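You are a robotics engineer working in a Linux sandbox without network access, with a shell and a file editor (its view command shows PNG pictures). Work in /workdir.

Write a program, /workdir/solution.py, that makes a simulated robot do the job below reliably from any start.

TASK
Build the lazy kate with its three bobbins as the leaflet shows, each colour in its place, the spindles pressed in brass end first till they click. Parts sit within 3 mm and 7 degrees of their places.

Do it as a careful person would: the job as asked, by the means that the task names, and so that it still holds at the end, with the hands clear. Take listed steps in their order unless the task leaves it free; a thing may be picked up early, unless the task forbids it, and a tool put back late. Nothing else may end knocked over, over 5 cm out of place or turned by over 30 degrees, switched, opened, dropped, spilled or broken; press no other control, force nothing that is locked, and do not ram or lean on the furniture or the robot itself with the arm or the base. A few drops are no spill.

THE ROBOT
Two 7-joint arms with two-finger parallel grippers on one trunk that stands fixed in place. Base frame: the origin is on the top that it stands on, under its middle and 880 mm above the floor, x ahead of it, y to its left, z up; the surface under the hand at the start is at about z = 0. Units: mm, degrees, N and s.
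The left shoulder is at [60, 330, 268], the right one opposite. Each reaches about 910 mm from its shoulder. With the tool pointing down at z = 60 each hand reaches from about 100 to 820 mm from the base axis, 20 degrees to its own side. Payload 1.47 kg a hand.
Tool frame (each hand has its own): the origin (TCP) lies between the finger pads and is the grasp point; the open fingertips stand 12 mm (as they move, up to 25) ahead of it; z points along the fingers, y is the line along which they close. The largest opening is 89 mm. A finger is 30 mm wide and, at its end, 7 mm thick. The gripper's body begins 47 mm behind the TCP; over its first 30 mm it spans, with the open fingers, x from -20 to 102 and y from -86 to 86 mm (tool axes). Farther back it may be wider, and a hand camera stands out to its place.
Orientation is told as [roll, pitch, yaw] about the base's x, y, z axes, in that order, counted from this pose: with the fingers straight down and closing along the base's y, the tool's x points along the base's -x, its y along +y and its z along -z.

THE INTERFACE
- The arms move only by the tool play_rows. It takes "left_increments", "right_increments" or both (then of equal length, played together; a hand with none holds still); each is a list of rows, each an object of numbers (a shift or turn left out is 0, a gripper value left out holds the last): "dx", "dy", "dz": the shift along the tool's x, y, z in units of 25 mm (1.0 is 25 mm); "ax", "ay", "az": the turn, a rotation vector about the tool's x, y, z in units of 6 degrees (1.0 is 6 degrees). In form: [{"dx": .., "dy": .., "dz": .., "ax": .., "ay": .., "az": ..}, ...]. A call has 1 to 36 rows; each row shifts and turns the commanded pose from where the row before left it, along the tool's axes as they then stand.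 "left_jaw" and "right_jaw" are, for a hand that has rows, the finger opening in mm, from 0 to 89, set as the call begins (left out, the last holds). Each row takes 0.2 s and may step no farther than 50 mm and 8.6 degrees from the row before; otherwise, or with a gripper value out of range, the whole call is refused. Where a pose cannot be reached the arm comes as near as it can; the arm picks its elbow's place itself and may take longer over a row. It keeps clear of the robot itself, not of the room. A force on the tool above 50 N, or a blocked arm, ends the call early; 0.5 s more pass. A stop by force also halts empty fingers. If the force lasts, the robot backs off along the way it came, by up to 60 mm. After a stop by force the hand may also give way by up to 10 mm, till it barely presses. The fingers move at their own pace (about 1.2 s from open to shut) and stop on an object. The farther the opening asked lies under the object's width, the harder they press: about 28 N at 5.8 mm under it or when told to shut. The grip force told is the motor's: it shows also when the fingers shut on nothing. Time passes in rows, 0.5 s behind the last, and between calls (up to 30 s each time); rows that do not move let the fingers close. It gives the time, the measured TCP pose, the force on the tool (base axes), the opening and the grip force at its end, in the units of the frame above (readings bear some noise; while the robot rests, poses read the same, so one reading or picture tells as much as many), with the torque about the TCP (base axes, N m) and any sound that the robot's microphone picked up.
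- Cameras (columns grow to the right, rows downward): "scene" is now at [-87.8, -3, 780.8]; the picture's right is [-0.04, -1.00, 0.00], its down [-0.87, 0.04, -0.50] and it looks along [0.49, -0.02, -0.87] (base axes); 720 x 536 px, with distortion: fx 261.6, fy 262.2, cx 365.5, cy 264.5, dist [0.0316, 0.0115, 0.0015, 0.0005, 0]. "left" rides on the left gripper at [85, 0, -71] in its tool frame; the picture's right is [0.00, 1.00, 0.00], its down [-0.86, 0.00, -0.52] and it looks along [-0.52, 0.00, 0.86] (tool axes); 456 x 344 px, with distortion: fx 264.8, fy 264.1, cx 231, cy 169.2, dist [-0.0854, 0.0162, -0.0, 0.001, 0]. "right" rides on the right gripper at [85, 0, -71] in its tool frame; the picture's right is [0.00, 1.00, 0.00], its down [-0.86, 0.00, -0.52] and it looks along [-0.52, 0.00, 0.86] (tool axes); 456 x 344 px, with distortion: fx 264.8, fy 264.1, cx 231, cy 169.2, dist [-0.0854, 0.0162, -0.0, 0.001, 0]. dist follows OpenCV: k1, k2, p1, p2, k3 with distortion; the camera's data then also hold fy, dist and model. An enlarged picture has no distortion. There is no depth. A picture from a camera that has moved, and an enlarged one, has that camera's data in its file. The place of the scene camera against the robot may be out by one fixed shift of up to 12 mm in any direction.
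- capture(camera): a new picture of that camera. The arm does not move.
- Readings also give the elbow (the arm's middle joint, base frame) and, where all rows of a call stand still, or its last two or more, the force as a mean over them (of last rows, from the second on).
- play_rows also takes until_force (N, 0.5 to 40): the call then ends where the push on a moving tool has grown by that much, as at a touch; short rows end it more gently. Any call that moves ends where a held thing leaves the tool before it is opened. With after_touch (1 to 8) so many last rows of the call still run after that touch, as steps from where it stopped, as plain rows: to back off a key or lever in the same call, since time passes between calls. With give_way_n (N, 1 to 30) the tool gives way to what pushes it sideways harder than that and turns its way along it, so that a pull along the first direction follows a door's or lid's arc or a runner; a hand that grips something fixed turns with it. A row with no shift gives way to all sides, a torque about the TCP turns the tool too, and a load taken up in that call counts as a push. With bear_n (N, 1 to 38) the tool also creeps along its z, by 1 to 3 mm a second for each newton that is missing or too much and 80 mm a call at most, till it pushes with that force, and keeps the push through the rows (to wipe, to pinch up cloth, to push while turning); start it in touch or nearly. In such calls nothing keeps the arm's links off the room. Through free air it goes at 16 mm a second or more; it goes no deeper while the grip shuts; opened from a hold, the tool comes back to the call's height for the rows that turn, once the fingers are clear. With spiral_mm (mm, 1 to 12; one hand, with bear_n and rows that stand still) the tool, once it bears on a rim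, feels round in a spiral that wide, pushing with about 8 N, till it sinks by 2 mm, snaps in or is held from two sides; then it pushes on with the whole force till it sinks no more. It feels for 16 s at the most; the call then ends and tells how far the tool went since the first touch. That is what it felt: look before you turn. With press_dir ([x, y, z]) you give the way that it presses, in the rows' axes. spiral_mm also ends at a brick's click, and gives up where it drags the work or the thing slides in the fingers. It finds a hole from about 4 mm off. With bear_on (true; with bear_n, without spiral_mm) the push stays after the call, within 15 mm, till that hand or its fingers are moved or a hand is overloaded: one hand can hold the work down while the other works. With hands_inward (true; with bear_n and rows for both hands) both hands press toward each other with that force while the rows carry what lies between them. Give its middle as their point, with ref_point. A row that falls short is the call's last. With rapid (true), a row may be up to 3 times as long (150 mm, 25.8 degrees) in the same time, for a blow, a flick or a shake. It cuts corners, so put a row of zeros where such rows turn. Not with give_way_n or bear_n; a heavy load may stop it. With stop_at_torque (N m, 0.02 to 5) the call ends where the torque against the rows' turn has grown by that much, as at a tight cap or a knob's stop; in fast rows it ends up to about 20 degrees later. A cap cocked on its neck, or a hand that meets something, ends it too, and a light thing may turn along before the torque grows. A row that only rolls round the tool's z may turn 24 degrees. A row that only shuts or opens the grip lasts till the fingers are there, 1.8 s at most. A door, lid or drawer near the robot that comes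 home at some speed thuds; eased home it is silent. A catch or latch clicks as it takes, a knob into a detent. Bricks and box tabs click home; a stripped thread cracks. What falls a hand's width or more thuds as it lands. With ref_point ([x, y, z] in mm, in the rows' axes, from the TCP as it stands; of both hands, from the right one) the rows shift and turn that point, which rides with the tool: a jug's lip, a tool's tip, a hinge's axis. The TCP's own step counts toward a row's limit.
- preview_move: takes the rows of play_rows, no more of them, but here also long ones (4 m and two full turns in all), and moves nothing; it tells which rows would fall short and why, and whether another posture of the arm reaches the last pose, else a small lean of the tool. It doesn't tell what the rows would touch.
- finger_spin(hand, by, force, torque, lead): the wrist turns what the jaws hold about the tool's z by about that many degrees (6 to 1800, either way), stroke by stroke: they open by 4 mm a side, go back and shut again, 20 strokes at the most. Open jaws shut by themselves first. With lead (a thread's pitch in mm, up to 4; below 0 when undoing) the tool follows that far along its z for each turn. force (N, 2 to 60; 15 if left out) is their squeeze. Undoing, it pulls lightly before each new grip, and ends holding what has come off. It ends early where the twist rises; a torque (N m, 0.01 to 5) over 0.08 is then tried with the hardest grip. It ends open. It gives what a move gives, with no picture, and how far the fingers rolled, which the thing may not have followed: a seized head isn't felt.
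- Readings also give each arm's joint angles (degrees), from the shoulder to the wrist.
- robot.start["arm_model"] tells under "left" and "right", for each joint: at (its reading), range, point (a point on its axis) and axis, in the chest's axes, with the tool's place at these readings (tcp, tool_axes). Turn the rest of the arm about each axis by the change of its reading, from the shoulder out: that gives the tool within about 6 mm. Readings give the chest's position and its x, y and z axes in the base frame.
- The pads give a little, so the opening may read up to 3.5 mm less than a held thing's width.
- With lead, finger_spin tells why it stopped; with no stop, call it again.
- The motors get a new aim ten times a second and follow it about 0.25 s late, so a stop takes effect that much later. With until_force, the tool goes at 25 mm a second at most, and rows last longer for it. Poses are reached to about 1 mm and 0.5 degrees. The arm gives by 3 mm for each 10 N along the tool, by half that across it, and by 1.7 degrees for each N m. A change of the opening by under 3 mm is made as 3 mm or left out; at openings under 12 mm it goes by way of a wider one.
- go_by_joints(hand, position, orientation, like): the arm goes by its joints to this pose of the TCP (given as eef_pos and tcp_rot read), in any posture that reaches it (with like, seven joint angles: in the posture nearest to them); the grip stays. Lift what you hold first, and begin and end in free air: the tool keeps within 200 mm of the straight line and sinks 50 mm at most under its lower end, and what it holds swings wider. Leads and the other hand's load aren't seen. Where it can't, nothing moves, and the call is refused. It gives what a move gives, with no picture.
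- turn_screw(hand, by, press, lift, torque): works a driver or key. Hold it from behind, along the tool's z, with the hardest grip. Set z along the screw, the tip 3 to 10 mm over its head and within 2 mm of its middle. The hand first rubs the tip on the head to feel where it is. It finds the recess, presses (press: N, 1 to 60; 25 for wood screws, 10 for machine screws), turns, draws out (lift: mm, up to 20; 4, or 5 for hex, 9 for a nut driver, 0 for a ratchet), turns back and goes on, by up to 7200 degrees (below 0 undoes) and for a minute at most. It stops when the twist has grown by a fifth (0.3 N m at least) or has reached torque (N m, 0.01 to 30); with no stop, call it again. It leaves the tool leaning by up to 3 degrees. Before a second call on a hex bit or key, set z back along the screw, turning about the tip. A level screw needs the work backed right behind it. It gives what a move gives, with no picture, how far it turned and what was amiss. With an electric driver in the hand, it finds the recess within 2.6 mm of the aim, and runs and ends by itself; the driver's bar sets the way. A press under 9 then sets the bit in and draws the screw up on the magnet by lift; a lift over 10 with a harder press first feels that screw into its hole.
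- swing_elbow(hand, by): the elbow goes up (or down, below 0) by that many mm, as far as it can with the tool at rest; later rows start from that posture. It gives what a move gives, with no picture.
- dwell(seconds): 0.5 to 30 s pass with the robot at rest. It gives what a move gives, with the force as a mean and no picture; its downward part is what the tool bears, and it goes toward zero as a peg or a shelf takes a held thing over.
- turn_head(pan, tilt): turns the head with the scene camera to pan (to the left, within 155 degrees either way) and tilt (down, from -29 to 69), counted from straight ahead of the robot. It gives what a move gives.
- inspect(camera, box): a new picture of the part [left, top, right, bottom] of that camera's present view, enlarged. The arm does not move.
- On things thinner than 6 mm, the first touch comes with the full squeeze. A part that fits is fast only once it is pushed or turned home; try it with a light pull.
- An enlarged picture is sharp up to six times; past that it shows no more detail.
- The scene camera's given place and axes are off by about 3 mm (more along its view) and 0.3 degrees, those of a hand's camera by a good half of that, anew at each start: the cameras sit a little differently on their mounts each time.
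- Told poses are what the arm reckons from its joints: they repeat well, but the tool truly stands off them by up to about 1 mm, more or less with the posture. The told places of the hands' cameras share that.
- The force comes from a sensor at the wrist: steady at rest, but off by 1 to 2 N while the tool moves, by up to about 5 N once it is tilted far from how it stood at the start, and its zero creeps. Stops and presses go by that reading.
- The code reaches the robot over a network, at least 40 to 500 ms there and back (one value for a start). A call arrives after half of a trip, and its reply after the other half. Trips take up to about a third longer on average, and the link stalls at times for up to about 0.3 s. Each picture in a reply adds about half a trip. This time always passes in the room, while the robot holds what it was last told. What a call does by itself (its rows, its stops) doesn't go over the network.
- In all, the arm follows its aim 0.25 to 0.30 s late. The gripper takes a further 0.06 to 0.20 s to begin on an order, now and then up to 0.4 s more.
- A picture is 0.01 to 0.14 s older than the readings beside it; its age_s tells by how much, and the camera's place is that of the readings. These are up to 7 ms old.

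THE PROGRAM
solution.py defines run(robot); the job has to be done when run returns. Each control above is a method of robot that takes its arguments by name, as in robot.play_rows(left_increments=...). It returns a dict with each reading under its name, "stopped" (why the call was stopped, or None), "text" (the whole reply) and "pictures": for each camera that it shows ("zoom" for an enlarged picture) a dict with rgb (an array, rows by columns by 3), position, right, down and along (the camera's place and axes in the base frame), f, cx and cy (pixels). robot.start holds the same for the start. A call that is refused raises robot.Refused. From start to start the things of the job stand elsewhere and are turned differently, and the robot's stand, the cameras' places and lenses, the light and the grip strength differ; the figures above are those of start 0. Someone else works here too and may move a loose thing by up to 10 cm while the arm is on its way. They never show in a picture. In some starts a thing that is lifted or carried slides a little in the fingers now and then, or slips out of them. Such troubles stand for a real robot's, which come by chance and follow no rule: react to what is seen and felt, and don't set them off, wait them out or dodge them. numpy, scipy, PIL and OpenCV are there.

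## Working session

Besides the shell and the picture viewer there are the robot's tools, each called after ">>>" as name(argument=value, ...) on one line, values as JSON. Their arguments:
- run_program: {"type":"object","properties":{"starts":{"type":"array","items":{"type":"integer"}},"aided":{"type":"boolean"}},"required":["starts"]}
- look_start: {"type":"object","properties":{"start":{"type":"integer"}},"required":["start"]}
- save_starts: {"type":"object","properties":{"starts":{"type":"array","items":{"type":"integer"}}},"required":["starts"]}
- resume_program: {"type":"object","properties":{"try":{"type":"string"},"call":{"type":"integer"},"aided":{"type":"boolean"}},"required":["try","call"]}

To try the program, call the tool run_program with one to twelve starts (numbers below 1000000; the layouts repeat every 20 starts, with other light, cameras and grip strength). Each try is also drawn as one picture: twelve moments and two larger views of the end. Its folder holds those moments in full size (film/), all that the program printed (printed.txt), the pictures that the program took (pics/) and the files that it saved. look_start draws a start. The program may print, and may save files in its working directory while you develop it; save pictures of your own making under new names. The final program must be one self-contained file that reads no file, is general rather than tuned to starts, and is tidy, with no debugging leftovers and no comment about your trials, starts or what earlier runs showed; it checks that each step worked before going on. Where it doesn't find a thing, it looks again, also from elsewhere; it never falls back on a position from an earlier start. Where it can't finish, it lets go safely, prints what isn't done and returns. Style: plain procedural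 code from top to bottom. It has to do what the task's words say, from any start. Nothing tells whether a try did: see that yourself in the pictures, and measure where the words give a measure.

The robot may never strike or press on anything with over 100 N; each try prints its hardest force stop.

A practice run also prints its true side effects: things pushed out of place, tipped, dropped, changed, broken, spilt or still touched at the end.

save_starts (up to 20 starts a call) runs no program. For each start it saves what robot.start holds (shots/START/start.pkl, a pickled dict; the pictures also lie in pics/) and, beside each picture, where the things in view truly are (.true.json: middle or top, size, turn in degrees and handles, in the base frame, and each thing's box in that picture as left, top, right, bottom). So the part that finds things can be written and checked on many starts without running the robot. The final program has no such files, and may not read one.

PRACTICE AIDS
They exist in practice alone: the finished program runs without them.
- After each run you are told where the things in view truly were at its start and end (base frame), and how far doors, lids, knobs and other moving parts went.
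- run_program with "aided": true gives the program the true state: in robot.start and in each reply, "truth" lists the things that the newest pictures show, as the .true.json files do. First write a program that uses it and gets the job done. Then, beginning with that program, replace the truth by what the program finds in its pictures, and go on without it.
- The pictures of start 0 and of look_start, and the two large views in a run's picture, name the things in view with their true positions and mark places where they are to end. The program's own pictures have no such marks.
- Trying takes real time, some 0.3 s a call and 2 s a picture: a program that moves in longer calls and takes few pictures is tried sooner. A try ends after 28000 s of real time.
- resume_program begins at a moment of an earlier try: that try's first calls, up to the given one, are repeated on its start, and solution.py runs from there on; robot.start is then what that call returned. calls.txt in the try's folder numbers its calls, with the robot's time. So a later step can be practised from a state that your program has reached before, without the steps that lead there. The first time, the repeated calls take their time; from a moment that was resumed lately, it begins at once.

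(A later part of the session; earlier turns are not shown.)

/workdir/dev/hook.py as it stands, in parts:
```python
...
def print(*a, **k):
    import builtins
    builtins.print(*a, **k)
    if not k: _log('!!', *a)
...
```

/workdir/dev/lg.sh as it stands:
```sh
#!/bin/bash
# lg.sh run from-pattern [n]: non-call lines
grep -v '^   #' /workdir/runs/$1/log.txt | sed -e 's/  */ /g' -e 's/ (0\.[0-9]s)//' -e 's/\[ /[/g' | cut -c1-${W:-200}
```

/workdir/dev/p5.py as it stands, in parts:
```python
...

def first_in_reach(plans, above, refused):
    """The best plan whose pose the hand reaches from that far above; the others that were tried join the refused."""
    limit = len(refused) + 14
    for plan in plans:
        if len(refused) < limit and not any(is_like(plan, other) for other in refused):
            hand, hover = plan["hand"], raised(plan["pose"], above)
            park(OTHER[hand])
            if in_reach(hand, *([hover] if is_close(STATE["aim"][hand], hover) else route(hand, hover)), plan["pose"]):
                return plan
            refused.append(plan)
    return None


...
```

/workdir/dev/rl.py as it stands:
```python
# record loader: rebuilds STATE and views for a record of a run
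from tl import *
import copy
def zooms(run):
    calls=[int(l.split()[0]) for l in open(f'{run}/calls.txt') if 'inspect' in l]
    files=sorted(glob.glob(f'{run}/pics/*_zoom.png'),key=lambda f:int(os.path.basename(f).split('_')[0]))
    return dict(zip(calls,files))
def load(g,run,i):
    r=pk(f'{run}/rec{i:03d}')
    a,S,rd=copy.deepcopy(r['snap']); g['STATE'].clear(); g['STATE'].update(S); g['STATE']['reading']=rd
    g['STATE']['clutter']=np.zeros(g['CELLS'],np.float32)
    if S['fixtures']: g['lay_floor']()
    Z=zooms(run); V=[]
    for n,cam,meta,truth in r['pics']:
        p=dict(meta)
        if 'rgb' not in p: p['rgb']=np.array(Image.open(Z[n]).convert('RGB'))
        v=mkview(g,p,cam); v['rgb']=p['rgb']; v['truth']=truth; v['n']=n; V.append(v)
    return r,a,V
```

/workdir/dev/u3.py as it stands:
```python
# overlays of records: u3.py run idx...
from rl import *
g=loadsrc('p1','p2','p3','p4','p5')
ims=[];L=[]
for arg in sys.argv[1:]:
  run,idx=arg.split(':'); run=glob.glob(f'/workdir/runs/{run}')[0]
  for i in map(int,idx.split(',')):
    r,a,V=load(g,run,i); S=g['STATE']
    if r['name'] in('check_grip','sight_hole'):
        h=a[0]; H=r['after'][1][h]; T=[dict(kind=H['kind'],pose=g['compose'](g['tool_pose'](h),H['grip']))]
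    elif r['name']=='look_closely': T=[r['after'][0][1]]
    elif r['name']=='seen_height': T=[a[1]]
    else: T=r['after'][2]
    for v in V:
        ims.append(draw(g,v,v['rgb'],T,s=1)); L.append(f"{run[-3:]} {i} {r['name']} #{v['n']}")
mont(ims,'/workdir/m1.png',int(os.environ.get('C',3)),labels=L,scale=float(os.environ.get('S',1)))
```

>>> run_program(starts=[181,192,193,194,196,197,184,186], aided=true)

```text
start 181: the program ran to its end; ended at 421 s after 216 calls; force stops 0; side effects: none; picture: runs/023_start181/film.png
truly, at the start (base frame, mm): felt brake pad middle [365.0, 65.0, 16.0], turned -90.0 degrees; bobbin pulley middle [355.0, 243.0, 20.0], turned -90.0 degrees; bobbin core middle [417.0, 226.0, 52.0], turned 31.0 degrees; bobbin end disc middle [341.0, -454.0, 18.0], turned 85.0 degrees; spindle knob middle [274.0, 281.0, 26.0], turned -138.0 degrees; felt brake pad middle [285.0, 173.0, 16.0], turned 110.0 degrees; bobbin pulley middle [404.0, 363.0, 20.0], turned -17.0 degrees; bobbin core middle [193.0, 145.0, 52.0], turned 153.0 degrees; bobbin end disc middle [381.0, -304.0, 18.0], turned 77.0 degrees; spindle knob middle [204.0, -238.0, 26.0], turned 31.0 degrees; felt brake pad middle [346.0, -52.0, 16.0], turned -70.0 degrees; bobbin pulley middle [355.0, 155.0, 20.0], turned -90.0 degrees; bobbin core middle [353.0, 22.0, 52.0], turned -81.0 degrees; bobbin end disc middle [355.0, -225.0, 18.0], turned -90.0 degrees; spindle knob middle [245.0, -392.0, 26.0], turned -18.0 degrees; top bar middle [435.0, -15.0, 17.0], turned -90.0 degrees
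truly, at the end (base frame, mm): felt brake pad middle [342.0, 101.0, 16.0], turned -90.0 degrees; bobbin pulley middle [355.0, 243.0, 20.0], turned -90.0 degrees; bobbin core middle [417.0, 226.0, 52.0], turned 31.0 degrees; bobbin end disc middle [341.0, -454.0, 18.0], turned 85.0 degrees; spindle knob middle [274.0, 281.0, 26.0], turned -138.0 degrees; felt brake pad middle [285.0, 173.0, 16.0], turned 110.0 degrees; bobbin pulley middle [404.0, 363.0, 20.0], turned -17.0 degrees; bobbin core middle [193.0, 145.0, 52.0], turned 153.0 degrees; bobbin end disc middle [381.0, -304.0, 18.0], turned 77.0 degrees; spindle knob middle [204.0, -238.0, 26.0], turned 31.0 degrees; felt brake pad middle [337.0, -107.0, 16.0], turned -65.0 degrees; bobbin pulley middle [355.0, 155.0, 20.0], turned -90.0 degrees; bobbin core middle [271.0, 217.0, 22.0], turned -69.0 degrees; bobbin end disc middle [355.0, -225.0, 18.0], turned -90.0 degrees; spindle knob middle [245.0, -392.0, 26.0], turned -18.0 degrees; top bar middle [435.0, -15.0, 17.0], turned -90.0 degrees
the spindle slipped out of the fingers
the spindle isn't in its place
the spindle slipped out of the fingers
the spindle isn't in its place
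a pad was in the way and is laid aside
the pad slipped out of the fingers
a core was in the way and is laid aside
Not built in: pad, pad, pad, teal pulley, orange pulley, purple pulley, teal core, orange core, purple core, teal disc, orange disc, purple disc, bar, knob, knob, knob, post

start 192: the program ran to its end; ended at 469 s after 228 calls; force stops 0; side effects: none; picture: runs/023_start192/film.png
truly, at the start (base frame, mm): felt brake pad middle [365.0, 15.0, 16.0], turned -90.0 degrees; bobbin pulley middle [398.0, 198.0, 20.0], turned 79.0 degrees; bobbin core middle [287.0, 322.0, 52.0], turned -81.0 degrees; bobbin end disc middle [290.0, -489.0, 18.0], turned -43.0 degrees; spindle knob middle [183.0, 82.0, 26.0], turned 103.0 degrees; felt brake pad middle [288.0, 166.0, 16.0], turned 105.0 degrees; bobbin pulley middle [383.0, 305.0, 20.0], turned 8.0 degrees; bobbin core middle [350.0, -171.0, 52.0], turned 173.0 degrees; bobbin end disc middle [209.0, -287.0, 18.0], turned -93.0 degrees; spindle knob middle [395.0, -190.0, 26.0], turned -11.0 degrees; felt brake pad middle [387.0, -40.0, 16.0], turned 48.0 degrees; bobbin pulley middle [385.0, 101.0, 20.0], turned -36.0 degrees; bobbin core middle [273.0, 265.0, 52.0], turned 167.0 degrees; bobbin end disc middle [341.0, -270.0, 18.0], turned -30.0 degrees; spindle knob middle [270.0, -299.0, 26.0], turned -113.0 degrees; top bar middle [435.0, -65.0, 17.0], turned -90.0 degrees
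truly, at the end (base frame, mm): felt brake pad middle [365.0, 15.0, 16.0], turned -90.0 degrees; bobbin pulley middle [398.0, 198.0, 20.0], turned 79.0 degrees; bobbin core middle [287.0, 322.0, 52.0], turned -81.0 degrees; bobbin end disc middle [290.0, -489.0, 18.0], turned -43.0 degrees; spindle knob middle [183.0, 82.0, 26.0], turned 103.0 degrees; felt brake pad middle [288.0, 166.0, 16.0], turned 105.0 degrees; bobbin pulley middle [383.0, 305.0, 20.0], turned 8.0 degrees; bobbin core middle [350.0, -171.0, 52.0], turned 173.0 degrees; bobbin end disc middle [209.0, -287.0, 18.0], turned -93.0 degrees; spindle knob middle [395.0, -190.0, 26.0], turned -11.0 degrees; felt brake pad middle [387.0, -40.0, 16.0], turned 48.0 degrees; bobbin pulley middle [385.0, 101.0, 20.0], turned -36.0 degrees; bobbin core middle [273.0, 265.0, 52.0], turned 167.0 degrees; bobbin end disc middle [335.0, -383.0, 22.0], turned -67.0 degrees; spindle knob middle [270.0, -299.0, 26.0], turned -113.0 degrees; top bar middle [435.0, -65.0, 17.0], turned -90.0 degrees
the spindle slipped out of the fingers
the spindle isn't in its place
the spindle isn't where it was
the spindle isn't where it was
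the spindle slipped out of the fingers
the spindle isn't in its place
a disc was in the way and is laid aside
the fingers didn't get the spindle
no hand finds room at the spindle and reaches it
the fingers didn't get the spindle
the fingers didn't get the spindle
the fingers didn't get the spindle
the fingers didn't get the spindle
the fingers didn't get the spindle
Not built in: spindle, spindle, pad, pad, pad, teal pulley, orange pulley, purple pulley, teal core, orange core, purple core, teal disc, orange disc, purple disc, bar, knob, knob, knob, post

start 193: the program ran to its end; ended at 664 s after 375 calls; force stops 0; side effects: none; picture: runs/023_start193/film.png
truly, at the start (base frame, mm): felt brake pad middle [427.0, 91.0, 16.0], turned -32.0 degrees; bobbin pulley middle [304.0, 211.0, 20.0], turned 21.0 degrees; bobbin core middle [358.0, 276.0, 52.0], turned 60.0 degrees; bobbin end disc middle [300.0, -394.0, 18.0], turned -62.0 degrees; spindle knob middle [415.0, 353.0, 26.0], turned -49.0 degrees; felt brake pad middle [384.0, 165.0, 16.0], turned 90.0 degrees; bobbin pulley middle [296.0, 321.0, 20.0], turned 10.0 degrees; bobbin core middle [397.0, 453.0, 10.0], turned -8.0 degrees; bobbin end disc middle [355.0, -313.0, 18.0], turned -90.0 degrees; spindle knob middle [416.0, -440.0, 26.0], turned -144.0 degrees; felt brake pad middle [340.0, 111.0, 16.0], turned 8.0 degrees; bobbin pulley middle [188.0, 151.0, 20.0], turned 60.0 degrees; bobbin core middle [375.0, 217.0, 52.0], turned 19.0 degrees; bobbin end disc middle [222.0, -239.0, 18.0], turned -90.0 degrees; spindle knob middle [344.0, -209.0, 26.0], turned -149.0 degrees; top bar middle [432.0, -65.0, 17.0], turned 94.0 degrees
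truly, at the end (base frame, mm): felt brake pad middle [427.0, 91.0, 16.0], turned -32.0 degrees; bobbin pulley middle [304.0, 211.0, 20.0], turned 21.0 degrees; bobbin core middle [358.0, 276.0, 52.0], turned 60.0 degrees; bobbin end disc middle [300.0, -394.0, 18.0], turned -62.0 degrees; spindle knob middle [415.0, 353.0, 26.0], turned -49.0 degrees; felt brake pad middle [384.0, 165.0, 16.0], turned 90.0 degrees; bobbin pulley middle [296.0, 321.0, 20.0], turned 10.0 degrees; bobbin core middle [397.0, 453.0, 10.0], turned -8.0 degrees; bobbin end disc middle [355.0, -313.0, 18.0], turned -90.0 degrees; spindle knob middle [416.0, -440.0, 26.0], turned -144.0 degrees; felt brake pad middle [340.0, 111.0, 16.0], turned 8.0 degrees; bobbin pulley middle [188.0, 151.0, 20.0], turned 60.0 degrees; bobbin core middle [375.0, 217.0, 52.0], turned 19.0 degrees; bobbin end disc middle [222.0, -239.0, 18.0], turned -90.0 degrees; spindle knob middle [344.0, -209.0, 26.0], turned -149.0 degrees; top bar middle [432.0, -65.0, 17.0], turned 95.0 degrees
the spindle slipped out of the fingers
the spindle isn't in its place
the spindle isn't where it was
the spindle isn't where it was
the spindle slipped out of the fingers
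the spindle isn't in its place
the spindle doesn't go in
the spindle isn't where it was
the spindle isn't where it was
the spindle isn't where it was
the spindle isn't where it was
the spindle isn't where it was
the spindle isn't where it was
the spindle isn't where it was
the spindle isn't where it was
the spindle isn't where it was
Not built in: spindle, pad, pad, pad, teal pulley, orange pulley, purple pulley, teal core, orange core, purple core, teal disc, orange disc, purple disc, bar, knob, knob, knob, post

start 194: the program ran to its end; ended at 753 s after 382 calls; force stops 0; side effects: none; picture: runs/023_start194/film.png
truly, at the start (base frame, mm): felt brake pad middle [402.0, 47.0, 16.0], turned -60.0 degrees; bobbin pulley middle [355.0, 193.0, 20.0], turned -90.0 degrees; bobbin core middle [452.0, 310.0, 52.0], turned 104.0 degrees; bobbin end disc middle [330.0, -436.0, 18.0], turned 101.0 degrees; spindle knob middle [294.0, 222.0, 26.0], turned 22.0 degrees; felt brake pad middle [277.0, 117.0, 16.0], turned 102.0 degrees; bobbin pulley middle [335.0, 318.0, 20.0], turned 8.0 degrees; bobbin core middle [519.0, 92.0, 10.0], turned 90.0 degrees; bobbin end disc middle [426.0, -471.0, 18.0], turned 33.0 degrees; spindle knob middle [289.0, -288.0, 26.0], turned -43.0 degrees; felt brake pad middle [358.0, -78.0, 16.0], turned -60.0 degrees; bobbin pulley middle [201.0, 121.0, 20.0], turned -27.0 degrees; bobbin core middle [360.0, -9.0, 52.0], turned -132.0 degrees; bobbin end disc middle [355.0, -275.0, 18.0], turned -90.0 degrees; spindle knob middle [223.0, -280.0, 26.0], turned -40.0 degrees; top bar middle [414.0, -119.0, 17.0], turned 85.0 degrees
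truly, at the end (base frame, mm): felt brake pad middle [402.0, 47.0, 16.0], turned -60.0 degrees; bobbin pulley middle [355.0, 193.0, 20.0], turned -90.0 degrees; bobbin core middle [452.0, 310.0, 52.0], turned 104.0 degrees; bobbin end disc middle [330.0, -436.0, 18.0], turned 101.0 degrees; spindle knob middle [294.0, 222.0, 26.0], turned 22.0 degrees; felt brake pad middle [277.0, 117.0, 16.0], turned 102.0 degrees; bobbin pulley middle [335.0, 318.0, 20.0], turned 8.0 degrees; bobbin core middle [519.0, 92.0, 10.0], turned 90.0 degrees; bobbin end disc middle [426.0, -471.0, 18.0], turned 33.0 degrees; spindle knob middle [289.0, -288.0, 26.0], turned -43.0 degrees; felt brake pad middle [358.0, -78.0, 16.0], turned -60.0 degrees; bobbin pulley middle [201.0, 121.0, 20.0], turned -27.0 degrees; bobbin core middle [360.0, -9.0, 52.0], turned -132.0 degrees; bobbin end disc middle [355.0, -275.0, 18.0], turned -90.0 degrees; spindle knob middle [223.0, -280.0, 26.0], turned -40.0 degrees; top bar middle [414.0, -119.0, 17.0], turned 85.0 degrees
the spindle slipped out of the fingers
the spindle isn't in its place
the spindle slipped out of the fingers
the spindle isn't in its place
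the spindle has to be laid down for a better grip
the spindle slipped out of the fingers
the spindle slipped out of the fingers
no spindle is to be found
no spindle is to be found
no spindle is to be found

start 196: the program ran to its end; ended at 380 s after 214 calls; force stops 0; side effects: none; picture: runs/023_start196/film.png
truly, at the start (base frame, mm): felt brake pad middle [370.0, -137.0, 16.0], turned 106.0 degrees; bobbin pulley middle [266.0, 262.0, 20.0], turned -84.0 degrees; bobbin core middle [299.0, 317.0, 52.0], turned -81.0 degrees; bobbin end disc middle [292.0, -502.0, 18.0], turned 156.0 degrees; spindle knob middle [225.0, 85.0, 26.0], turned 62.0 degrees; felt brake pad middle [365.0, -50.0, 16.0], turned -90.0 degrees; bobbin pulley middle [413.0, 270.0, 20.0], turned -50.0 degrees; bobbin core middle [278.0, 188.0, 52.0], turned -36.0 degrees; bobbin end disc middle [372.0, -301.0, 18.0], turned -94.0 degrees; spindle knob middle [422.0, -207.0, 26.0], turned -107.0 degrees; felt brake pad middle [199.0, -294.0, 16.0], turned 156.0 degrees; bobbin pulley middle [381.0, 364.0, 17.0], turned 13.0 degrees; bobbin core middle [388.0, 25.0, 52.0], turned 58.0 degrees; bobbin end disc middle [272.0, -262.0, 18.0], turned -138.0 degrees; spindle knob middle [392.0, -425.0, 26.0], turned -64.0 degrees; top bar middle [435.0, -65.0, 17.0], turned -90.0 degrees
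truly, at the end (base frame, mm): felt brake pad middle [314.0, -309.0, 16.0], turned 125.0 degrees; bobbin pulley middle [266.0, 262.0, 20.0], turned -84.0 degrees; bobbin core middle [299.0, 317.0, 52.0], turned -81.0 degrees; bobbin end disc middle [292.0, -502.0, 18.0], turned 156.0 degrees; spindle knob middle [225.0, 85.0, 26.0], turned 62.0 degrees; felt brake pad middle [295.0, -401.0, 16.0], turned -19.0 degrees; bobbin pulley middle [413.0, 270.0, 20.0], turned -50.0 degrees; bobbin core middle [278.0, 188.0, 52.0], turned -36.0 degrees; bobbin end disc middle [372.0, -301.0, 18.0], turned -94.0 degrees; spindle knob middle [259.0, -346.0, 23.0], turned -91.0 degrees; felt brake pad middle [199.0, -294.0, 16.0], turned 156.0 degrees; bobbin pulley middle [381.0, 364.0, 17.0], turned 13.0 degrees; bobbin core middle [388.0, 25.0, 52.0], turned 58.0 degrees; bobbin end disc middle [272.0, -262.0, 18.0], turned -138.0 degrees; spindle knob middle [392.0, -425.0, 26.0], turned -64.0 degrees; top bar middle [435.0, -65.0, 17.0], turned -90.0 degrees
the spindle slipped out of the fingers
the spindle isn't in its place
the spindle slipped out of the fingers
the spindle isn't in its place
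a pad was in the way and is laid aside
the pad slipped out of the fingers
a pad was in the way and is laid aside
the knob has to be laid down for a better grip
there is no room to grip the spindle
there is no room to grip the spindle
there is no room to grip the spindle
there is no room to grip the spindle
there is no room to grip the spindle
there is no room to grip the spindle
Not built in: spindle, pad, pad, pad, teal pulley, orange pulley, purple pulley, teal core, orange core, purple core, teal disc, orange disc, purple disc, bar, knob, knob, knob, post

start 197: the program ran to its end; ended at 751 s after 683 calls; force stops 0; side effects: kate rod1 is still touched; picture: runs/023_start197/film.png
truly, at the start (base frame, mm): felt brake pad middle [356.0, 248.0, 16.0], turned -134.0 degrees; bobbin pulley middle [272.0, 301.0, 20.0], turned 139.0 degrees; bobbin core middle [513.0, 136.0, 10.0], turned 90.0 degrees; bobbin end disc middle [278.0, -400.0, 18.0], turned 38.0 degrees; spindle knob middle [236.0, 118.0, 26.0], turned 176.0 degrees; felt brake pad middle [350.0, -35.0, 16.0], turned 43.0 degrees; bobbin pulley middle [362.0, 162.0, 20.0], turned 22.0 degrees; bobbin core middle [428.0, 173.0, 52.0], turned -136.0 degrees; bobbin end disc middle [381.0, -304.0, 18.0], turned -98.0 degrees; spindle knob middle [220.0, -245.0, 26.0], turned -144.0 degrees; felt brake pad middle [369.0, -184.0, 16.0], turned -144.0 degrees; bobbin pulley middle [271.0, 179.0, 20.0], turned -84.0 degrees; bobbin core middle [448.0, 328.0, 52.0], turned -154.0 degrees; bobbin end disc middle [296.0, -285.0, 18.0], turned 110.0 degrees; spindle knob middle [214.0, -200.0, 26.0], turned -17.0 degrees; top bar middle [435.0, -15.0, 17.0], turned -90.0 degrees
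truly, at the end (base frame, mm): felt brake pad middle [356.0, 248.0, 16.0], turned -134.0 degrees; bobbin pulley middle [272.0, 301.0, 20.0], turned 139.0 degrees; bobbin core middle [513.0, 136.0, 10.0], turned 90.0 degrees; bobbin end disc middle [278.0, -400.0, 18.0], turned 38.0 degrees; spindle knob middle [236.0, 118.0, 26.0], turned 176.0 degrees; felt brake pad middle [360.0, -34.0, 16.0], turned 47.0 degrees; bobbin pulley middle [362.0, 162.0, 20.0], turned 22.0 degrees; bobbin core middle [428.0, 173.0, 52.0], turned -136.0 degrees; bobbin end disc middle [381.0, -304.0, 18.0], turned -98.0 degrees; spindle knob middle [220.0, -245.0, 26.0], turned -144.0 degrees; felt brake pad middle [369.0, -184.0, 16.0], turned -144.0 degrees; bobbin pulley middle [271.0, 179.0, 20.0], turned -84.0 degrees; bobbin core middle [448.0, 328.0, 52.0], turned -154.0 degrees; bobbin end disc middle [296.0, -285.0, 18.0], turned 110.0 degrees; spindle knob middle [214.0, -200.0, 26.0], turned -16.0 degrees; top bar middle [436.0, -15.0, 17.0], turned -91.0 degrees
the spindle slipped out of the fingers
the spindle isn't in its place
the spindle slipped out of the fingers
the spindle isn't in its place
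the spindle doesn't go in
the spindle doesn't go in

start 184: the program ran to its end; ended at 670 s after 319 calls; force stops 0; side effects: none; picture: runs/023_start184/film.png
truly, at the start (base frame, mm): felt brake pad middle [357.0, 72.0, 16.0], turned 77.0 degrees; bobbin pulley middle [298.0, 398.0, 20.0], turned -56.0 degrees; bobbin core middle [282.0, 118.0, 52.0], turned 20.0 degrees; bobbin end disc middle [310.0, -460.0, 18.0], turned 131.0 degrees; spindle knob middle [295.0, 264.0, 26.0], turned 3.0 degrees; felt brake pad middle [337.0, 286.0, 16.0], turned 0.0 degrees; bobbin pulley middle [274.0, 194.0, 20.0], turned -169.0 degrees; bobbin core middle [334.0, -136.0, 52.0], turned 12.0 degrees; bobbin end disc middle [310.0, -321.0, 18.0], turned -5.0 degrees; spindle knob middle [395.0, -166.0, 26.0], turned -25.0 degrees; felt brake pad middle [229.0, -195.0, 16.0], turned 18.0 degrees; bobbin pulley middle [374.0, 162.0, 20.0], turned -78.0 degrees; bobbin core middle [439.0, 325.0, 52.0], turned 47.0 degrees; bobbin end disc middle [355.0, -225.0, 18.0], turned -90.0 degrees; spindle knob middle [188.0, -242.0, 26.0], turned -96.0 degrees; top bar middle [435.0, -15.0, 17.0], turned -90.0 degrees
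truly, at the end (base frame, mm): felt brake pad middle [373.0, 73.0, 16.0], turned 83.0 degrees; bobbin pulley middle [298.0, 398.0, 20.0], turned -56.0 degrees; bobbin core middle [282.0, 118.0, 52.0], turned 20.0 degrees; bobbin end disc middle [310.0, -460.0, 18.0], turned 131.0 degrees; spindle knob middle [295.0, 264.0, 26.0], turned 3.0 degrees; felt brake pad middle [337.0, 286.0, 16.0], turned 0.0 degrees; bobbin pulley middle [274.0, 194.0, 20.0], turned -169.0 degrees; bobbin core middle [334.0, -136.0, 52.0], turned 12.0 degrees; bobbin end disc middle [310.0, -321.0, 18.0], turned -5.0 degrees; spindle knob middle [395.0, -166.0, 26.0], turned -25.0 degrees; felt brake pad middle [229.0, -195.0, 16.0], turned 18.0 degrees; bobbin pulley middle [375.0, 163.0, 20.0], turned -78.0 degrees; bobbin core middle [439.0, 325.0, 52.0], turned 47.0 degrees; bobbin end disc middle [355.0, -225.0, 18.0], turned -90.0 degrees; spindle knob middle [188.0, -242.0, 26.0], turned -96.0 degrees; top bar middle [435.0, -15.0, 17.0], turned -90.0 degrees
the spindle slipped out of the fingers
the spindle isn't in its place
the right hand didn't get the spindle from the other
the left hand didn't reach its place
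the spindle slipped out of the fingers
the spindle isn't in its place
the left hand didn't reach its place
the spindle slipped out of the fingers
the fingers didn't get the spindle
no hand finds room at the spindle and reaches it
no hand finds room at the spindle and reaches it
the right hand didn't get the spindle from the other
the right hand didn't get the spindle from the other
the right hand didn't get the spindle from the other
the right hand didn't get the spindle from the other
Not built in: spindle, spindle, pad, pad, pad, teal pulley, orange pulley, purple pulley, teal core, orange core, purple core, teal disc, orange disc, purple disc, bar, knob, knob, knob, post

start 186: the program ran to its end; ended at 676 s after 525 calls; force stops 0; side effects: none; picture: runs/023_start186/film.png
truly, at the start (base frame, mm): felt brake pad middle [176.0, 241.0, 16.0], turned 169.0 degrees; bobbin pulley middle [355.0, 343.0, 20.0], turned -90.0 degrees; bobbin core middle [370.0, 400.0, 52.0], turned -176.0 degrees; bobbin end disc middle [329.0, -317.0, 18.0], turned 45.0 degrees; spindle knob middle [276.0, 405.0, 26.0], turned -151.0 degrees; felt brake pad middle [365.0, 100.0, 16.0], turned -90.0 degrees; bobbin pulley middle [397.0, 478.0, 20.0], turned -165.0 degrees; bobbin core middle [283.0, 358.0, 52.0], turned -33.0 degrees; bobbin end disc middle [327.0, -192.0, 18.0], turned -30.0 degrees; spindle knob middle [338.0, -10.0, 26.0], turned -172.0 degrees; felt brake pad middle [365.0, 35.0, 16.0], turned -90.0 degrees; bobbin pulley middle [355.0, 255.0, 20.0], turned -90.0 degrees; bobbin core middle [263.0, 274.0, 52.0], turned 98.0 degrees; bobbin end disc middle [433.0, -338.0, 18.0], turned -91.0 degrees; spindle knob middle [202.0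, -99.0, 26.0], turned -83.0 degrees; top bar middle [435.0, 85.0, 17.0], turned -90.0 degrees
truly, at the end (base frame, mm): felt brake pad middle [166.0, 240.0, 13.0], turned 173.0 degrees; bobbin pulley middle [355.0, 343.0, 20.0], turned -90.0 degrees; bobbin core middle [370.0, 400.0, 52.0], turned -176.0 degrees; bobbin end disc middle [329.0, -317.0, 18.0], turned 45.0 degrees; spindle knob middle [276.0, 405.0, 26.0], turned -151.0 degrees; felt brake pad middle [350.0, 78.0, 16.0], turned -120.0 degrees; bobbin pulley middle [397.0, 478.0, 20.0], turned -165.0 degrees; bobbin core middle [283.0, 358.0, 52.0], turned -33.0 degrees; bobbin end disc middle [327.0, -192.0, 18.0], turned -30.0 degrees; spindle knob middle [338.0, -10.0, 26.0], turned -172.0 degrees; felt brake pad middle [365.0, 35.0, 16.0], turned -90.0 degrees; bobbin pulley middle [355.0, 255.0, 20.0], turned -90.0 degrees; bobbin core middle [263.0, 274.0, 52.0], turned 98.0 degrees; bobbin end disc middle [433.0, -338.0, 18.0], turned -91.0 degrees; spindle knob middle [202.0, -99.0, 26.0], turned -84.0 degrees; top bar middle [435.0, 85.0, 17.0], turned -90.0 degrees
the spindle slipped out of the fingers
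the spindle isn't in its place
the spindle slipped out of the fingers
the spindle isn't in its place
the spindle slipped out of the fingers
the spindle isn't in its place
the spindle doesn't go in
the right hand didn't get the spindle from the other
Not built in: pad, pad, pad, teal pulley, orange pulley, purple pulley, teal core, orange core, purple core, teal disc, orange disc, purple disc, bar, knob, knob, knob, post
```

```bash
cd /workdir/dev; cat > sl.sh <<'E'
#!/bin/bash
# condensed log: sl.sh run [kind]
grep -v '^   #' /workdir/runs/$1/log.txt | sed -e 's/  */ /g' -e 's/ ([0-9.]*s)//' -e 's/\[ /[/g' | tail -n +3 | python3 -c "
import sys,re
k='${2:-spindle}'
for l in sys.stdin:
    l=l.rstrip()
    if l.startswith(('first_in','seen_h','sight_h','check_g')) and '${A:-0}'=='0': continue
    if l.startswith('survey'): l=l.split(' odd')[0][:50]+' '+'; '.join(re.sub(r' \|.*','',x).strip() for x in l.split(' odd')[1].split(';') if k in x)
    if 'in its place' in l or 'slipped' in l and 'DROP' in p: continue
    p=l; print(re.sub(r'(\d)\.\d*(?=[ \]])',r'\1',l)[:${W:-130}])
"
E
chmod +x sl.sh; for s in 192 193 ; do echo "#### $s"; ./sl.sh 023_start$s; done
```

```text
#### 192
=== JOB spindle None [265 0 100 ] t=42 wall=97
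look_closely[2] #29: spindle [435 -244 94 ] tilt 0 q=0.49
DROP spindle [426 -230 221]
survey[4] #45: missing [('knob', None)] spindle [366 -299 16 ] tilt 90 q=0.53
look_closely[5] #50: raised
!! the spindle isn't where it was
survey[6] #54: missing [('knob', None)] spindle [366 -299 16 ] tilt 90 q=0.53
look_closely[7] #59: raised
!! the spindle isn't where it was
survey[8] #63: missing [('knob', None)] spindle [413 -259 16 ] tilt 90 q=0.30
look_closely[9] #68: spindle [435 -289 94 ] tilt 0 q=0.49
press_in[12] #82: True
=== JOB spindle None [265 -84 100 ] t=163 wall=298
look_closely[13] #92: spindle [435 -334 94 ] tilt 0 q=0.48
DROP spindle [414 -303 219]
survey[15] #108: missing [('spindle', None), ('kno spindle [368 -249 16 ] tilt 90 q=0.47
look_closely[16] #113: disc purple [339 -269 17] tilt 0 q=0 | err [0 0 -0] true tilt 0
!! a disc was in the way and is laid aside
put_down[17] #119: None
survey[17] #125: missing [('spindle', None), ('kno spindle [368 -249 16 ] tilt 90 q=0.47
look_closely[18] #130: spindle [361 -246 16 ] tilt 90 q=0.58
look_closely[19] #135: spindle [361 -246 16 ] tilt 90 q=0.58
!! the fingers didn't get the spindle
survey[20] #144: missing [('knob', None)] spindle [361 -246 16 ] tilt 90 q=0.58; spindle [365 -256 35] tilt 73 q=0.37
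look_closely[21] #149: spindle [361 -246 15] tilt 90 q=0.55
!! no hand finds room at the spindle and reaches it
survey[22] #154: missing [('knob', None)] spindle [361 -246 16 ] tilt 90 q=0.58; spindle [361 -246 15] tilt 90 q=0.55
look_closely[23] #159: spindle [361 -246 16 ] tilt 90 q=0.58
!! the fingers didn't get the spindle
survey[24] #168: missing [('knob', None)] spindle [361 -246 16 ] tilt 90 q=0.58; spindle [361 -246 15] tilt 90 q=0.55
look_closely[25] #173: spindle [361 -246 16 ] tilt 90 q=0.58
!! the fingers didn't get the spindle
survey[26] #182: missing [('knob', None)] spindle [361 -246 16 ] tilt 90 q=0.58; spindle [361 -246 15] tilt 90 q=0.55
look_closely[27] #187: spindle [361 -246 16 ] tilt 90 q=0.58
!! the fingers didn't get the spindle
survey[28] #196: missing [('knob', None)] spindle [361 -246 16 ] tilt 90 q=0.58; spindle [361 -246 15] tilt 90 q=0.55
look_closely[29] #201: spindle [361 -246 16 ] tilt 90 q=0.58
!! the fingers didn't get the spindle
survey[30] #210: missing [('knob', None)] spindle [361 -246 16 ] tilt 90 q=0.58; spindle [361 -246 15] tilt 90 q=0.55
look_closely[31] #215: spindle [361 -246 16 ] tilt 90 q=0.58
!! the fingers didn't get the spindle
survey[32] #224: missing [('knob', None)] spindle [361 -246 16 ] tilt 90 q=0.58; spindle [361 -246 15] tilt 90 q=0.55
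!! Not built in: spindle, spindle, pad, pad, pad, teal pulley, orange pulley, purple pulley, teal core, orange core, purple core, 
END 466 wall=798
#### 193
=== JOB spindle None [265 49 100 ] t=45 wall=100
look_closely[2] #29: spindle [434 -194 94 ] tilt 0 q=0.45
DROP spindle [381 -117 213]
survey[4] #45: missing [] spindle [389 -26 16 ] tilt 90 q=0.58
look_closely[5] #50: spindle [389 -22 16 ] tilt 90 q=0.49
look_closely[6] #56: raised
!! the spindle isn't where it was
survey[7] #60: missing [] spindle [389 -22 16 ] tilt 90 q=0.49
look_closely[8] #65: raised
!! the spindle isn't where it was
survey[9] #69: missing [('spindle', None)] 
look_closely[10] #74: spindle [434 -239 94 ] tilt 0 q=0.46
press_in[13] #90: True
=== JOB spindle None [265 -35 100 ] t=183 wall=322
look_closely[14] #100: spindle [434 -284 94 ] tilt 0 q=0.49
DROP spindle [274 -49 214]
survey[16] #116: missing [('spindle', None)] spindle [222 6 42 ] tilt 90 q=0.72
look_closely[17] #121: spindle [223 3 42 ] tilt 90 q=0.59
look_closely[18] #126: spindle [223 3 42 ] tilt 90 q=0.59
hand_over[20] #132: right
!! the spindle doesn't go in
put_down[35] #208: None
survey[35] #214: missing [('spindle', None)] 
look_closely[36] #219: spindle [267 -312 104] tilt 0 q=0.44
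press_in[46] #268: True
=== JOB spindle None [265 -120 100 ] t=426 wall=849
search_with_hands[47] #276: None
look_closely[47] #283: raised
!! the spindle isn't where it was
survey[48] #287: missing [] spindle [390 -26 16 ] tilt 90 q=0.67
look_closely[49] #292: raised
!! the spindle isn't where it was
survey[50] #296: missing [('spindle', None)] 
search_with_hands[51] #299: None
look_closely[51] #304: raised
!! the spindle isn't where it was
survey[52] #308: missing [] spindle [390 -25 16 ] tilt 90 q=0.67
look_closely[53] #313: raised
!! the spindle isn't where it was
survey[54] #317: missing [('spindle', None)] 
search_with_hands[55] #320: None
look_closely[55] #325: raised
!! the spindle isn't where it was
survey[56] #329: missing [] spindle [391 -26 16 ] tilt 90 q=0.67
look_closely[57] #334: raised
!! the spindle isn't where it was
survey[58] #338: missing [('spindle', None)] 
search_with_hands[59] #341: None
look_closely[59] #346: raised
!! the spindle isn't where it was
survey[60] #350: missing [] spindle [391 -26 16 ] tilt 90 q=0.67
look_closely[61] #355: raised
!! the spindle isn't where it was
survey[62] #359: missing [('spindle', None)] 
search_with_hands[63] #362: None
look_closely[63] #367: raised
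!! the spindle isn't where it was
survey[64] #371: missing [] spindle [391 -26 16 ] tilt 90 q=0.68
!! Not built in: spindle, pad, pad, pad, teal pulley, orange pulley, purple pulley, teal core, orange core, purple core, teal disc
END 662 wall=1183
```

```bash
cd /workdir/dev && S=0.75 C=5 python3 u3.py '023*192:5,18' '023*193:5,6,21,22,23,24' ; grep -A7 -m1 'first_in_reach\[20\]' ../runs/023_start192/log.txt | cut -c1-170 | sed -e 's/  */ /g'; A=1 W=170 ./lg.sh 023_start193 | sed -n '/^check_grip\[19/,/^put_down/p' | head -16;  grep -A22 -m1 'hand_over\[20\]' ../runs/023_start193/log.txt | grep '^   #' | cut -c1-120 | sed -e 's/  */ /g'
```

```text
first_in_reach[20] #136 (0.0s): right [ 368.5 -258.6 37.9] lean,yaw [ 0. -0. 0.] -239 cost 6.9 open 24 rise None
 #138 t=282.6 r n=1 p=[ 367.9 -258.8 119.7] r=[-0.1, 0.0, 121.6] F=[-0.1, -0.3, 0.2] w=24.6 
 #139 t=286.8 r n=17 g p=[ 367.9 -258.1 44.9] r=[-0.1, 0.1, 121.6] F=[0.2, -0.5, 1.1] w=24.6 stopped in row 17 (right hand): the force on the tool changed by as mu
 #140 t=287.8 r n=1 p=[ 367.9 -258.1 44.9] r=[-0.1, 0.1, 121.6] F=[0.1, -0.4, 0.5] w=24.6 
 #141 t=288.7 r n=1 p=[ 367.9 -258.1 44.9] r=[-0.1, 0.1, 121.6] F=[0.0, -0.4, 0.3] w=24.6 
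 #142 t=290.6 r n=6 p=[ 368.2 -259.3 119.7] r=[0.1, -0.1, 121.1] F=[-0.1, -0.1, 0.0] w=24.6 
!! the fingers didn't get the spindle
 #143 t=293.4 r n=10 p=[ 368.6 -259.6 295.4] r=[0.1, -0.1, 121.1] F=[0.1, -0.3, -0.3] w=24.6 
check_grip[19] #133: spindle [371.6 -5.4 323.3] tilt 63.4 q=0.30 grip [-26.1 0.4 31.2] up [-54.3 0. ]
hand_over[20] #132: right
first_in_reach[20] #140: right [265.4 -35.9 136. ] lean,yaw [-0.1 -0. 0. ] -60 cost 0.6 open None rise 0.0
check_grip[20] #142: spindle [264.5 -40.8 135.9] tilt 9.9 q=0.22 grip [-3.5 -0.5 33.1] up [9.6 0. ]
sight_hole[21] #144: touch=False offset [-0.6 0.2 0. ] grip [-2.4 -0.3 33.3] up [9.6 0. ]
sight_hole[22] #150: touch=True offset [-0.9 0.5 0. ] grip [-0.8 -1.1 27.4] up [9.6 0. ]
sight_hole[23] #156: touch=True offset [-0.6 0.1 0. ] grip [0.1 -1. 27.1] up [9.6 0. ]
sight_hole[24] #162: touch=True offset [-0.3 0.4 0. ] grip [0.2 -1.1 26.9] up [9.6 0. ]
check_grip[25] #170: spindle [267.1 -35.2 138.8] tilt 1.4 q=0.37 grip [-0.1 -1.1 26.9] up [10.5 0.9]
sight_hole[26] #172: touch=False offset [-0.6 -0.1 0. ] grip [2.3 -0.8 27.3] up [10.5 0.9]
sight_hole[27] #176: touch=True offset [-0.4 0.4 0. ] grip [2. -0.8 26.4] up [10.5 0.9]
sight_hole[28] #180: touch=True offset [-0.4 0.4 0. ] grip [2. -0.1 26.9] up [10.5 0.9]
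sight_hole[29] #184: touch=True offset [-0.9 0.4 0. ] grip [4.4 0.7 26.7] up [10.5 0.9]
check_grip[30] #189: spindle [263.1 -37.6 133.7] tilt 1.0 q=0.30 grip [3.7 0.9 26.5] up [11.1 0.1]
sight_hole[31] #191: touch=False offset [-0.5 0. 0. ] grip [8.5 0.6 27.5] up [11.1 0.1]
sight_hole[32] #195: touch=True offset [-0.7 0.4 0. ] grip [8.1 -0.1 23.7] up [11.1 0.1]
 #142 t=274.7 r n=15 p=[263.2 -37.3 169. ] r=[-0.2, -0.3, -59.7] F=[0.1, 0.1, 0.2] w=8.0 
 #144 t=276.4 r n=2 p=[264.3 -37.3 167. ] r=[-0.1, 9.5, -59.6] F=[0.4, 0.6, 0.6] w=8.0 
 #146 t=278.0 r n=2 p=[264.4 -38.8 153.2] r=[0.0, 9.6, -59.6] F=[0.3, -0.5, 0.2] w=8.0 
 #147 t=279.0 r n=1 p=[265.5 -37.9 152.8] r=[0.0, 9.6, -59.6] F=[0.1, -0.2, 0.2] w=8.0 
 #148 t=279.9 r n=1 p=[265.3 -38. 152.8] r=[0.0, 9.6, -59.6] F=[0.1, 0.1, 0.1] w=8.0 
 #149 t=280.9 r n=1 p=[266.5 -37.1 153.9] r=[0.0, 9.6, -59.6] F=[0.0, -0.1, 0.2] w=8.0 
 #150 t=282.5 r n=5 g p=[266.9 -37.2 143.1] r=[0.1, 9.7, -59.6] F=[0.7, 0.5, 0.7] w=8.0 stopped in row 4 (right hand):
 #152 t=284.0 r n=2 p=[266.1 -37.7 157.3] r=[-0.1, 9.5, -59.7] F=[0.1, 0.3, 0.2] w=8.0 
 #153 t=285.0 r n=1 p=[267.1 -38.1 148.1] r=[-0.2, 9.4, -59.7] F=[0.3, 0.3, 0.2] w=8.0 
 #154 t=285.9 r n=1 p=[266.6 -37.2 148.1] r=[-0.3, 9.4, -59.7] F=[-0.1, 0.0, 0.4] w=8.0 
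 #155 t=286.8 r n=1 p=[267.4 -37.1 147.9] r=[-0.4, 9.5, -59.7] F=[-0.4, 0.0, 0.6] w=8.0 
 #156 t=288.1 r n=5 g p=[267.9 -37.6 142.7] r=[-0.2, 9.4, -59.7] F=[0.9, 0.2, 1.1] w=8.0 stopped in row 3 (right hand)
 #158 t=289.6 r n=1 p=[267.4 -38. 150.9] r=[-0.3, 9.4, -59.7] F=[0.1, 0.1, 0.1] w=8.0 
 #159 t=290.6 r n=1 p=[267.5 -38.8 147.9] r=[-0.3, 9.4, -59.7] F=[-0.2, 0.0, 0.3] w=8.0 
 #160 t=291.5 r n=1 p=[267.3 -37.9 147.3] r=[-0.3, 9.4, -59.7] F=[0.1, -0.3, 0.4] w=8.0 
 #161 t=292.4 r n=1 p=[267.4 -37.9 147.3] r=[-0.3, 9.4, -59.7] F=[0.1, -0.3, 0.2] w=8.0 
 #162 t=293.9 r n=5 g p=[268.4 -37.7 142.5] r=[-0.2, 9.6, -59.6] F=[0.5, -0.5, 1.2] w=8.0 stopped in row 3 (right hand
```

View /workdir/m1.png

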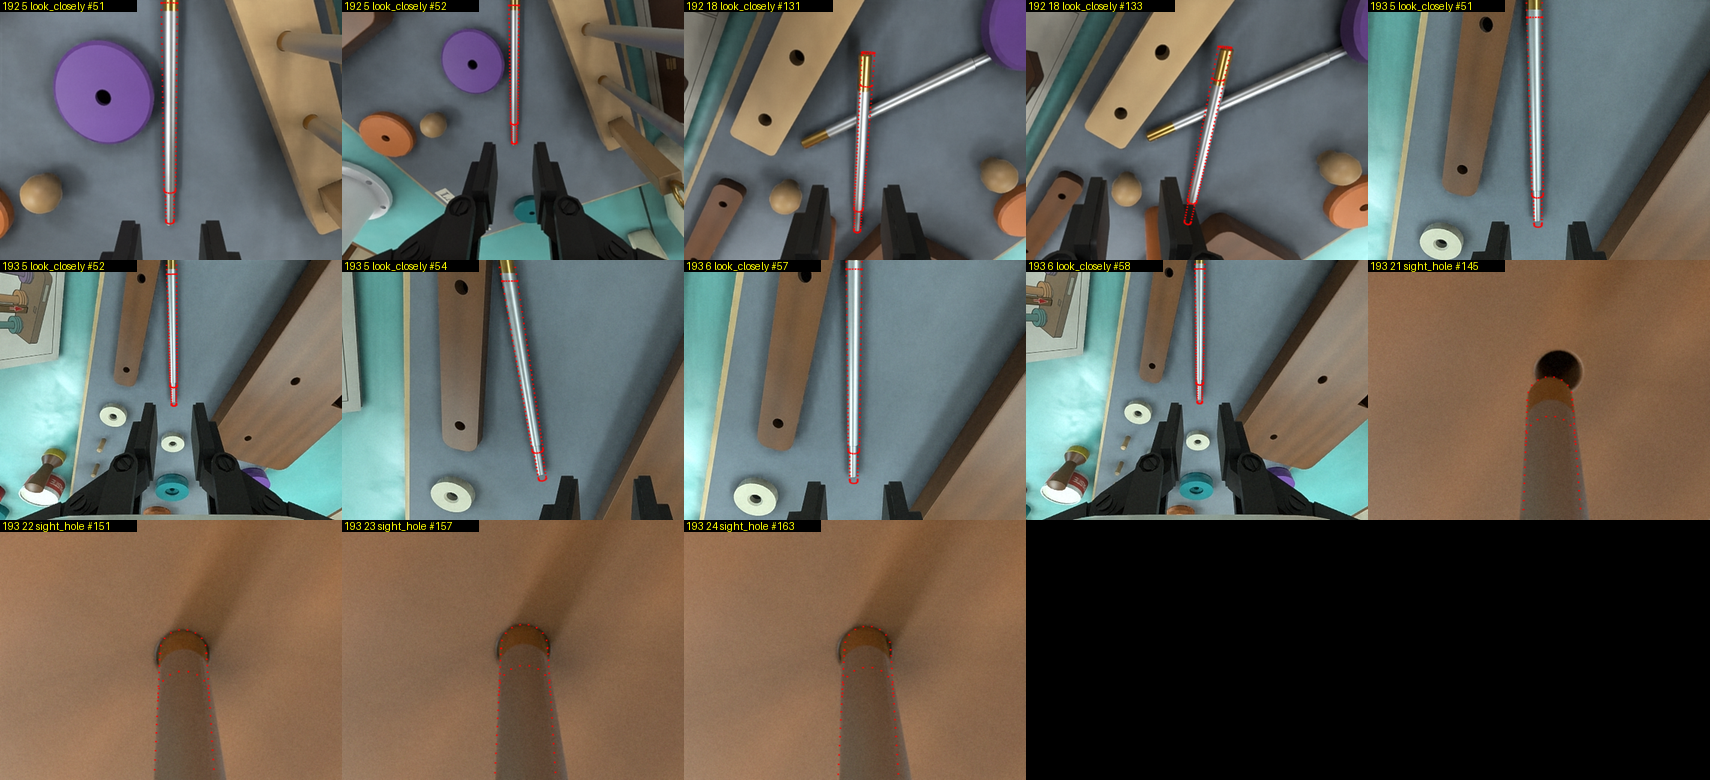

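```bash
cd /workdir/dev && for s in 184 186 197 194 196; do echo "#### $s"; A=1 W=150 ./lg.sh 023_start$s | grep -B2 -A2 '^hand_over' | grep -v -E '^(look_c|--|survey|put_down|first_in_reach.*rise 0)' | sed -E 's/([0-9])\.[0-9]*([] ])/\1\2/g; s/first_in_reach/plan/; s/ open.*//; s/spindle //' | head -24; done
```

```text
#### 184
plan[7] #56: left [348 29 37] lean,yaw [0 -0 0] 90 cost 4
check_grip[7] #62: [371 -6 321 ] tilt 62 q=0 grip [-36 0 33] up [-54 0 ]
hand_over[8] #61: raised
!! the right hand didn't get the from the other
plan[18] #140: right [392 -94 37] lean,yaw [0 -0 0] -187 cost 9
check_grip[18] #146: [371 -2 331] tilt 44 q=0 grip [-49 -0 21] up [-57 -0 ]
hand_over[19] #145: raised
!! the slipped out of the fingers
plan[27] #201: left [273 335 37] lean,yaw [-0 -0 0] 20 cost 9
check_grip[27] #208: [370 -12 312] tilt 65 q=0 grip [-58 0 42] up [-53 0 ]
hand_over[28] #206: raised
!! the right hand didn't get the from the other
plan[31] #233: left [375 240 37] lean,yaw [0 -0 0] 90 cost 9
check_grip[31] #239: [368 -12 312] tilt 66 q=0 grip [-57 0 42] up [-53 -0 ]
hand_over[32] #238: raised
!! the right hand didn't get the from the other
plan[35] #264: left [376 252 37] lean,yaw [0 -0 0] 90 cost 10
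check_grip[35] #270: [372 -11 313] tilt 64 q=0 grip [-58 0 41] up [-54 0]
hand_over[36] #269: raised
!! the right hand didn't get the from the other
plan[39] #295: left [365 251 37] lean,yaw [0 -0 0] 91 cost 13
check_grip[39] #301: [371 -11 315] tilt 64 q=0 grip [-59 0 41] up [-54 0]
hand_over[40] #300: raised
!! the right hand didn't get the from the other
#### 186
plan[7] #60: right [215 229 40] lean,yaw [-1 -9 0 ] -188 cost 24
check_grip[7] #66: [370 1 330] tilt 45 q=0 grip [-27 -0 13] up [-55 -0]
hand_over[8] #65: left
check_grip[8] #75: [265 149 133] tilt 0 q=0 grip [0 -0 34] up [-0 -0 ]
plan[16] #120: right [367 -89 53] lean,yaw [5 8 -0 ] -212 cost 3
check_grip[16] #126: [368 -0 330] tilt 44 q=0 grip [-10 -0 20 ] up [-57 -0]
hand_over[17] #125: left
check_grip[17] #135: [266 65 133] tilt 0 q=0 grip [-0 -0 36] up [-0 0]
plan[30] #205: right [236 -132 50] lean,yaw [8 4 -0 ] -242 cost 8
check_grip[30] #211: [371 7 316] tilt 63 q=0 grip [-36 0 32] up [-54 -0 ]
hand_over[31] #210: left
check_grip[31] #220: [264 -23 134] tilt 1 q=0 grip [1 0 35] up [-1 0]
plan[53] #462: left [415 215 37] lean,yaw [0 0 -0] 266 cost 9
check_grip[53] #468: [372 -7 320 ] tilt 63 q=0 grip [-35 0 35] up [-54 0 ]
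hand_over[54] #467: raised
!! the right hand didn't get the from the other
plan[57] #493: left [399 212 37] lean,yaw [0 -0 0] 90 cost 11
check_grip[57] #499: [370 -0 331] tilt 45 q=0 grip [-27 -0 23] up [-57 -0]
hand_over[58] #498: right
check_grip[58] #508: [264 -21 132] tilt 0 q=0 grip [1 -0 34] up [-0 -0]
#### 197
plan[7] #57: left [380 78 37] lean,yaw [0 -0 0] 125 cost 0
check_grip[7] #63: [369 -2 330] tilt 44 q=0 grip [-14 -0 23 ] up [-57 0]
hand_over[8] #62: right
check_grip[8] #72: [266 51 132] tilt 0 q=0 grip [0 0 35 ] up [-0 -0]
plan[17] #121: left [251 -5 63] lean,yaw [0 -0 0] 120 cost 5
check_grip[17] #127: [370 -7 323] tilt 63 q=0 grip [-38 -0 31] up [-54 -0 ]
hand_over[18] #126: right
check_grip[18] #136: [268 -38 135] tilt 11 q=0 grip [-3 -1 32] up [10 0 ]
plan[63] #518: right [279 -199 37] lean,yaw [0 -0 0] -201 cost 7
check_grip[63] #525: [369 6 323] tilt 63 q=0 grip [-37 0 32] up [-54 0 ]
hand_over[64] #524: left
check_grip[64] #534: [267 -29 133] tilt 9 q=0 grip [-3 0 35] up [9 0 ]
#### 194
plan[20] #142: right [252 -386 37] lean,yaw [0 0 -0] -90 cost 0
check_grip[20] #148: [373 0 330] tilt 45 q=0 grip [-14 -0 23 ] up [-57 0]
hand_over[21] #147: left
check_grip[21] #157: [264 -84 134] tilt 0 q=0 grip [-1 0 36] up [0 0 ]
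plan[26] #182: left [365 -145 44] lean,yaw [-8 -5 0 ] 125 cost 10
DROP [365 -145 223]
hand_over[26] #187: raised
!! the slipped out of the fingers
#### 196
plan[14] #103: right [363 -60 48] lean,yaw [6 7 -0 ] -222 cost 3
check_grip[14] #109: [369 2 329] tilt 44 q=0 grip [-14 -0 21] up [-57 0]
hand_over[15] #108: left
check_grip[15] #118: [264 -83 134 ] tilt 0 q=0 grip [-0 0 36] up [-0 -0 ]
```

```bash
cd /workdir/dev && S=0.8 C=4 python3 u3.py '023*193:19,20' '023*184:7,27' '023*197:7,17,18,8'; ls ../runs/023_start184/film | head -20; grep -E 'hand_over|^check_grip' -B1 ../runs/023_start184/log.txt | grep -o 't=[0-9.]*' | tr '\n' ' '
```

```text
00_0s.png
01_17s.png
02_62s.png
03_90s.png
04_114s.png
05_147s.png
06_198s.png
07_252s.png
08_321s.png
09_416s.png
10_549s.png
11_670s.png
t=122.7 t=139.2 t=184.2 t=278.6 t=288.2 t=391.9 t=407.8 t=468.0 t=484.2 t=544.0 t=560.5 t=620.7 t=637.0 
```

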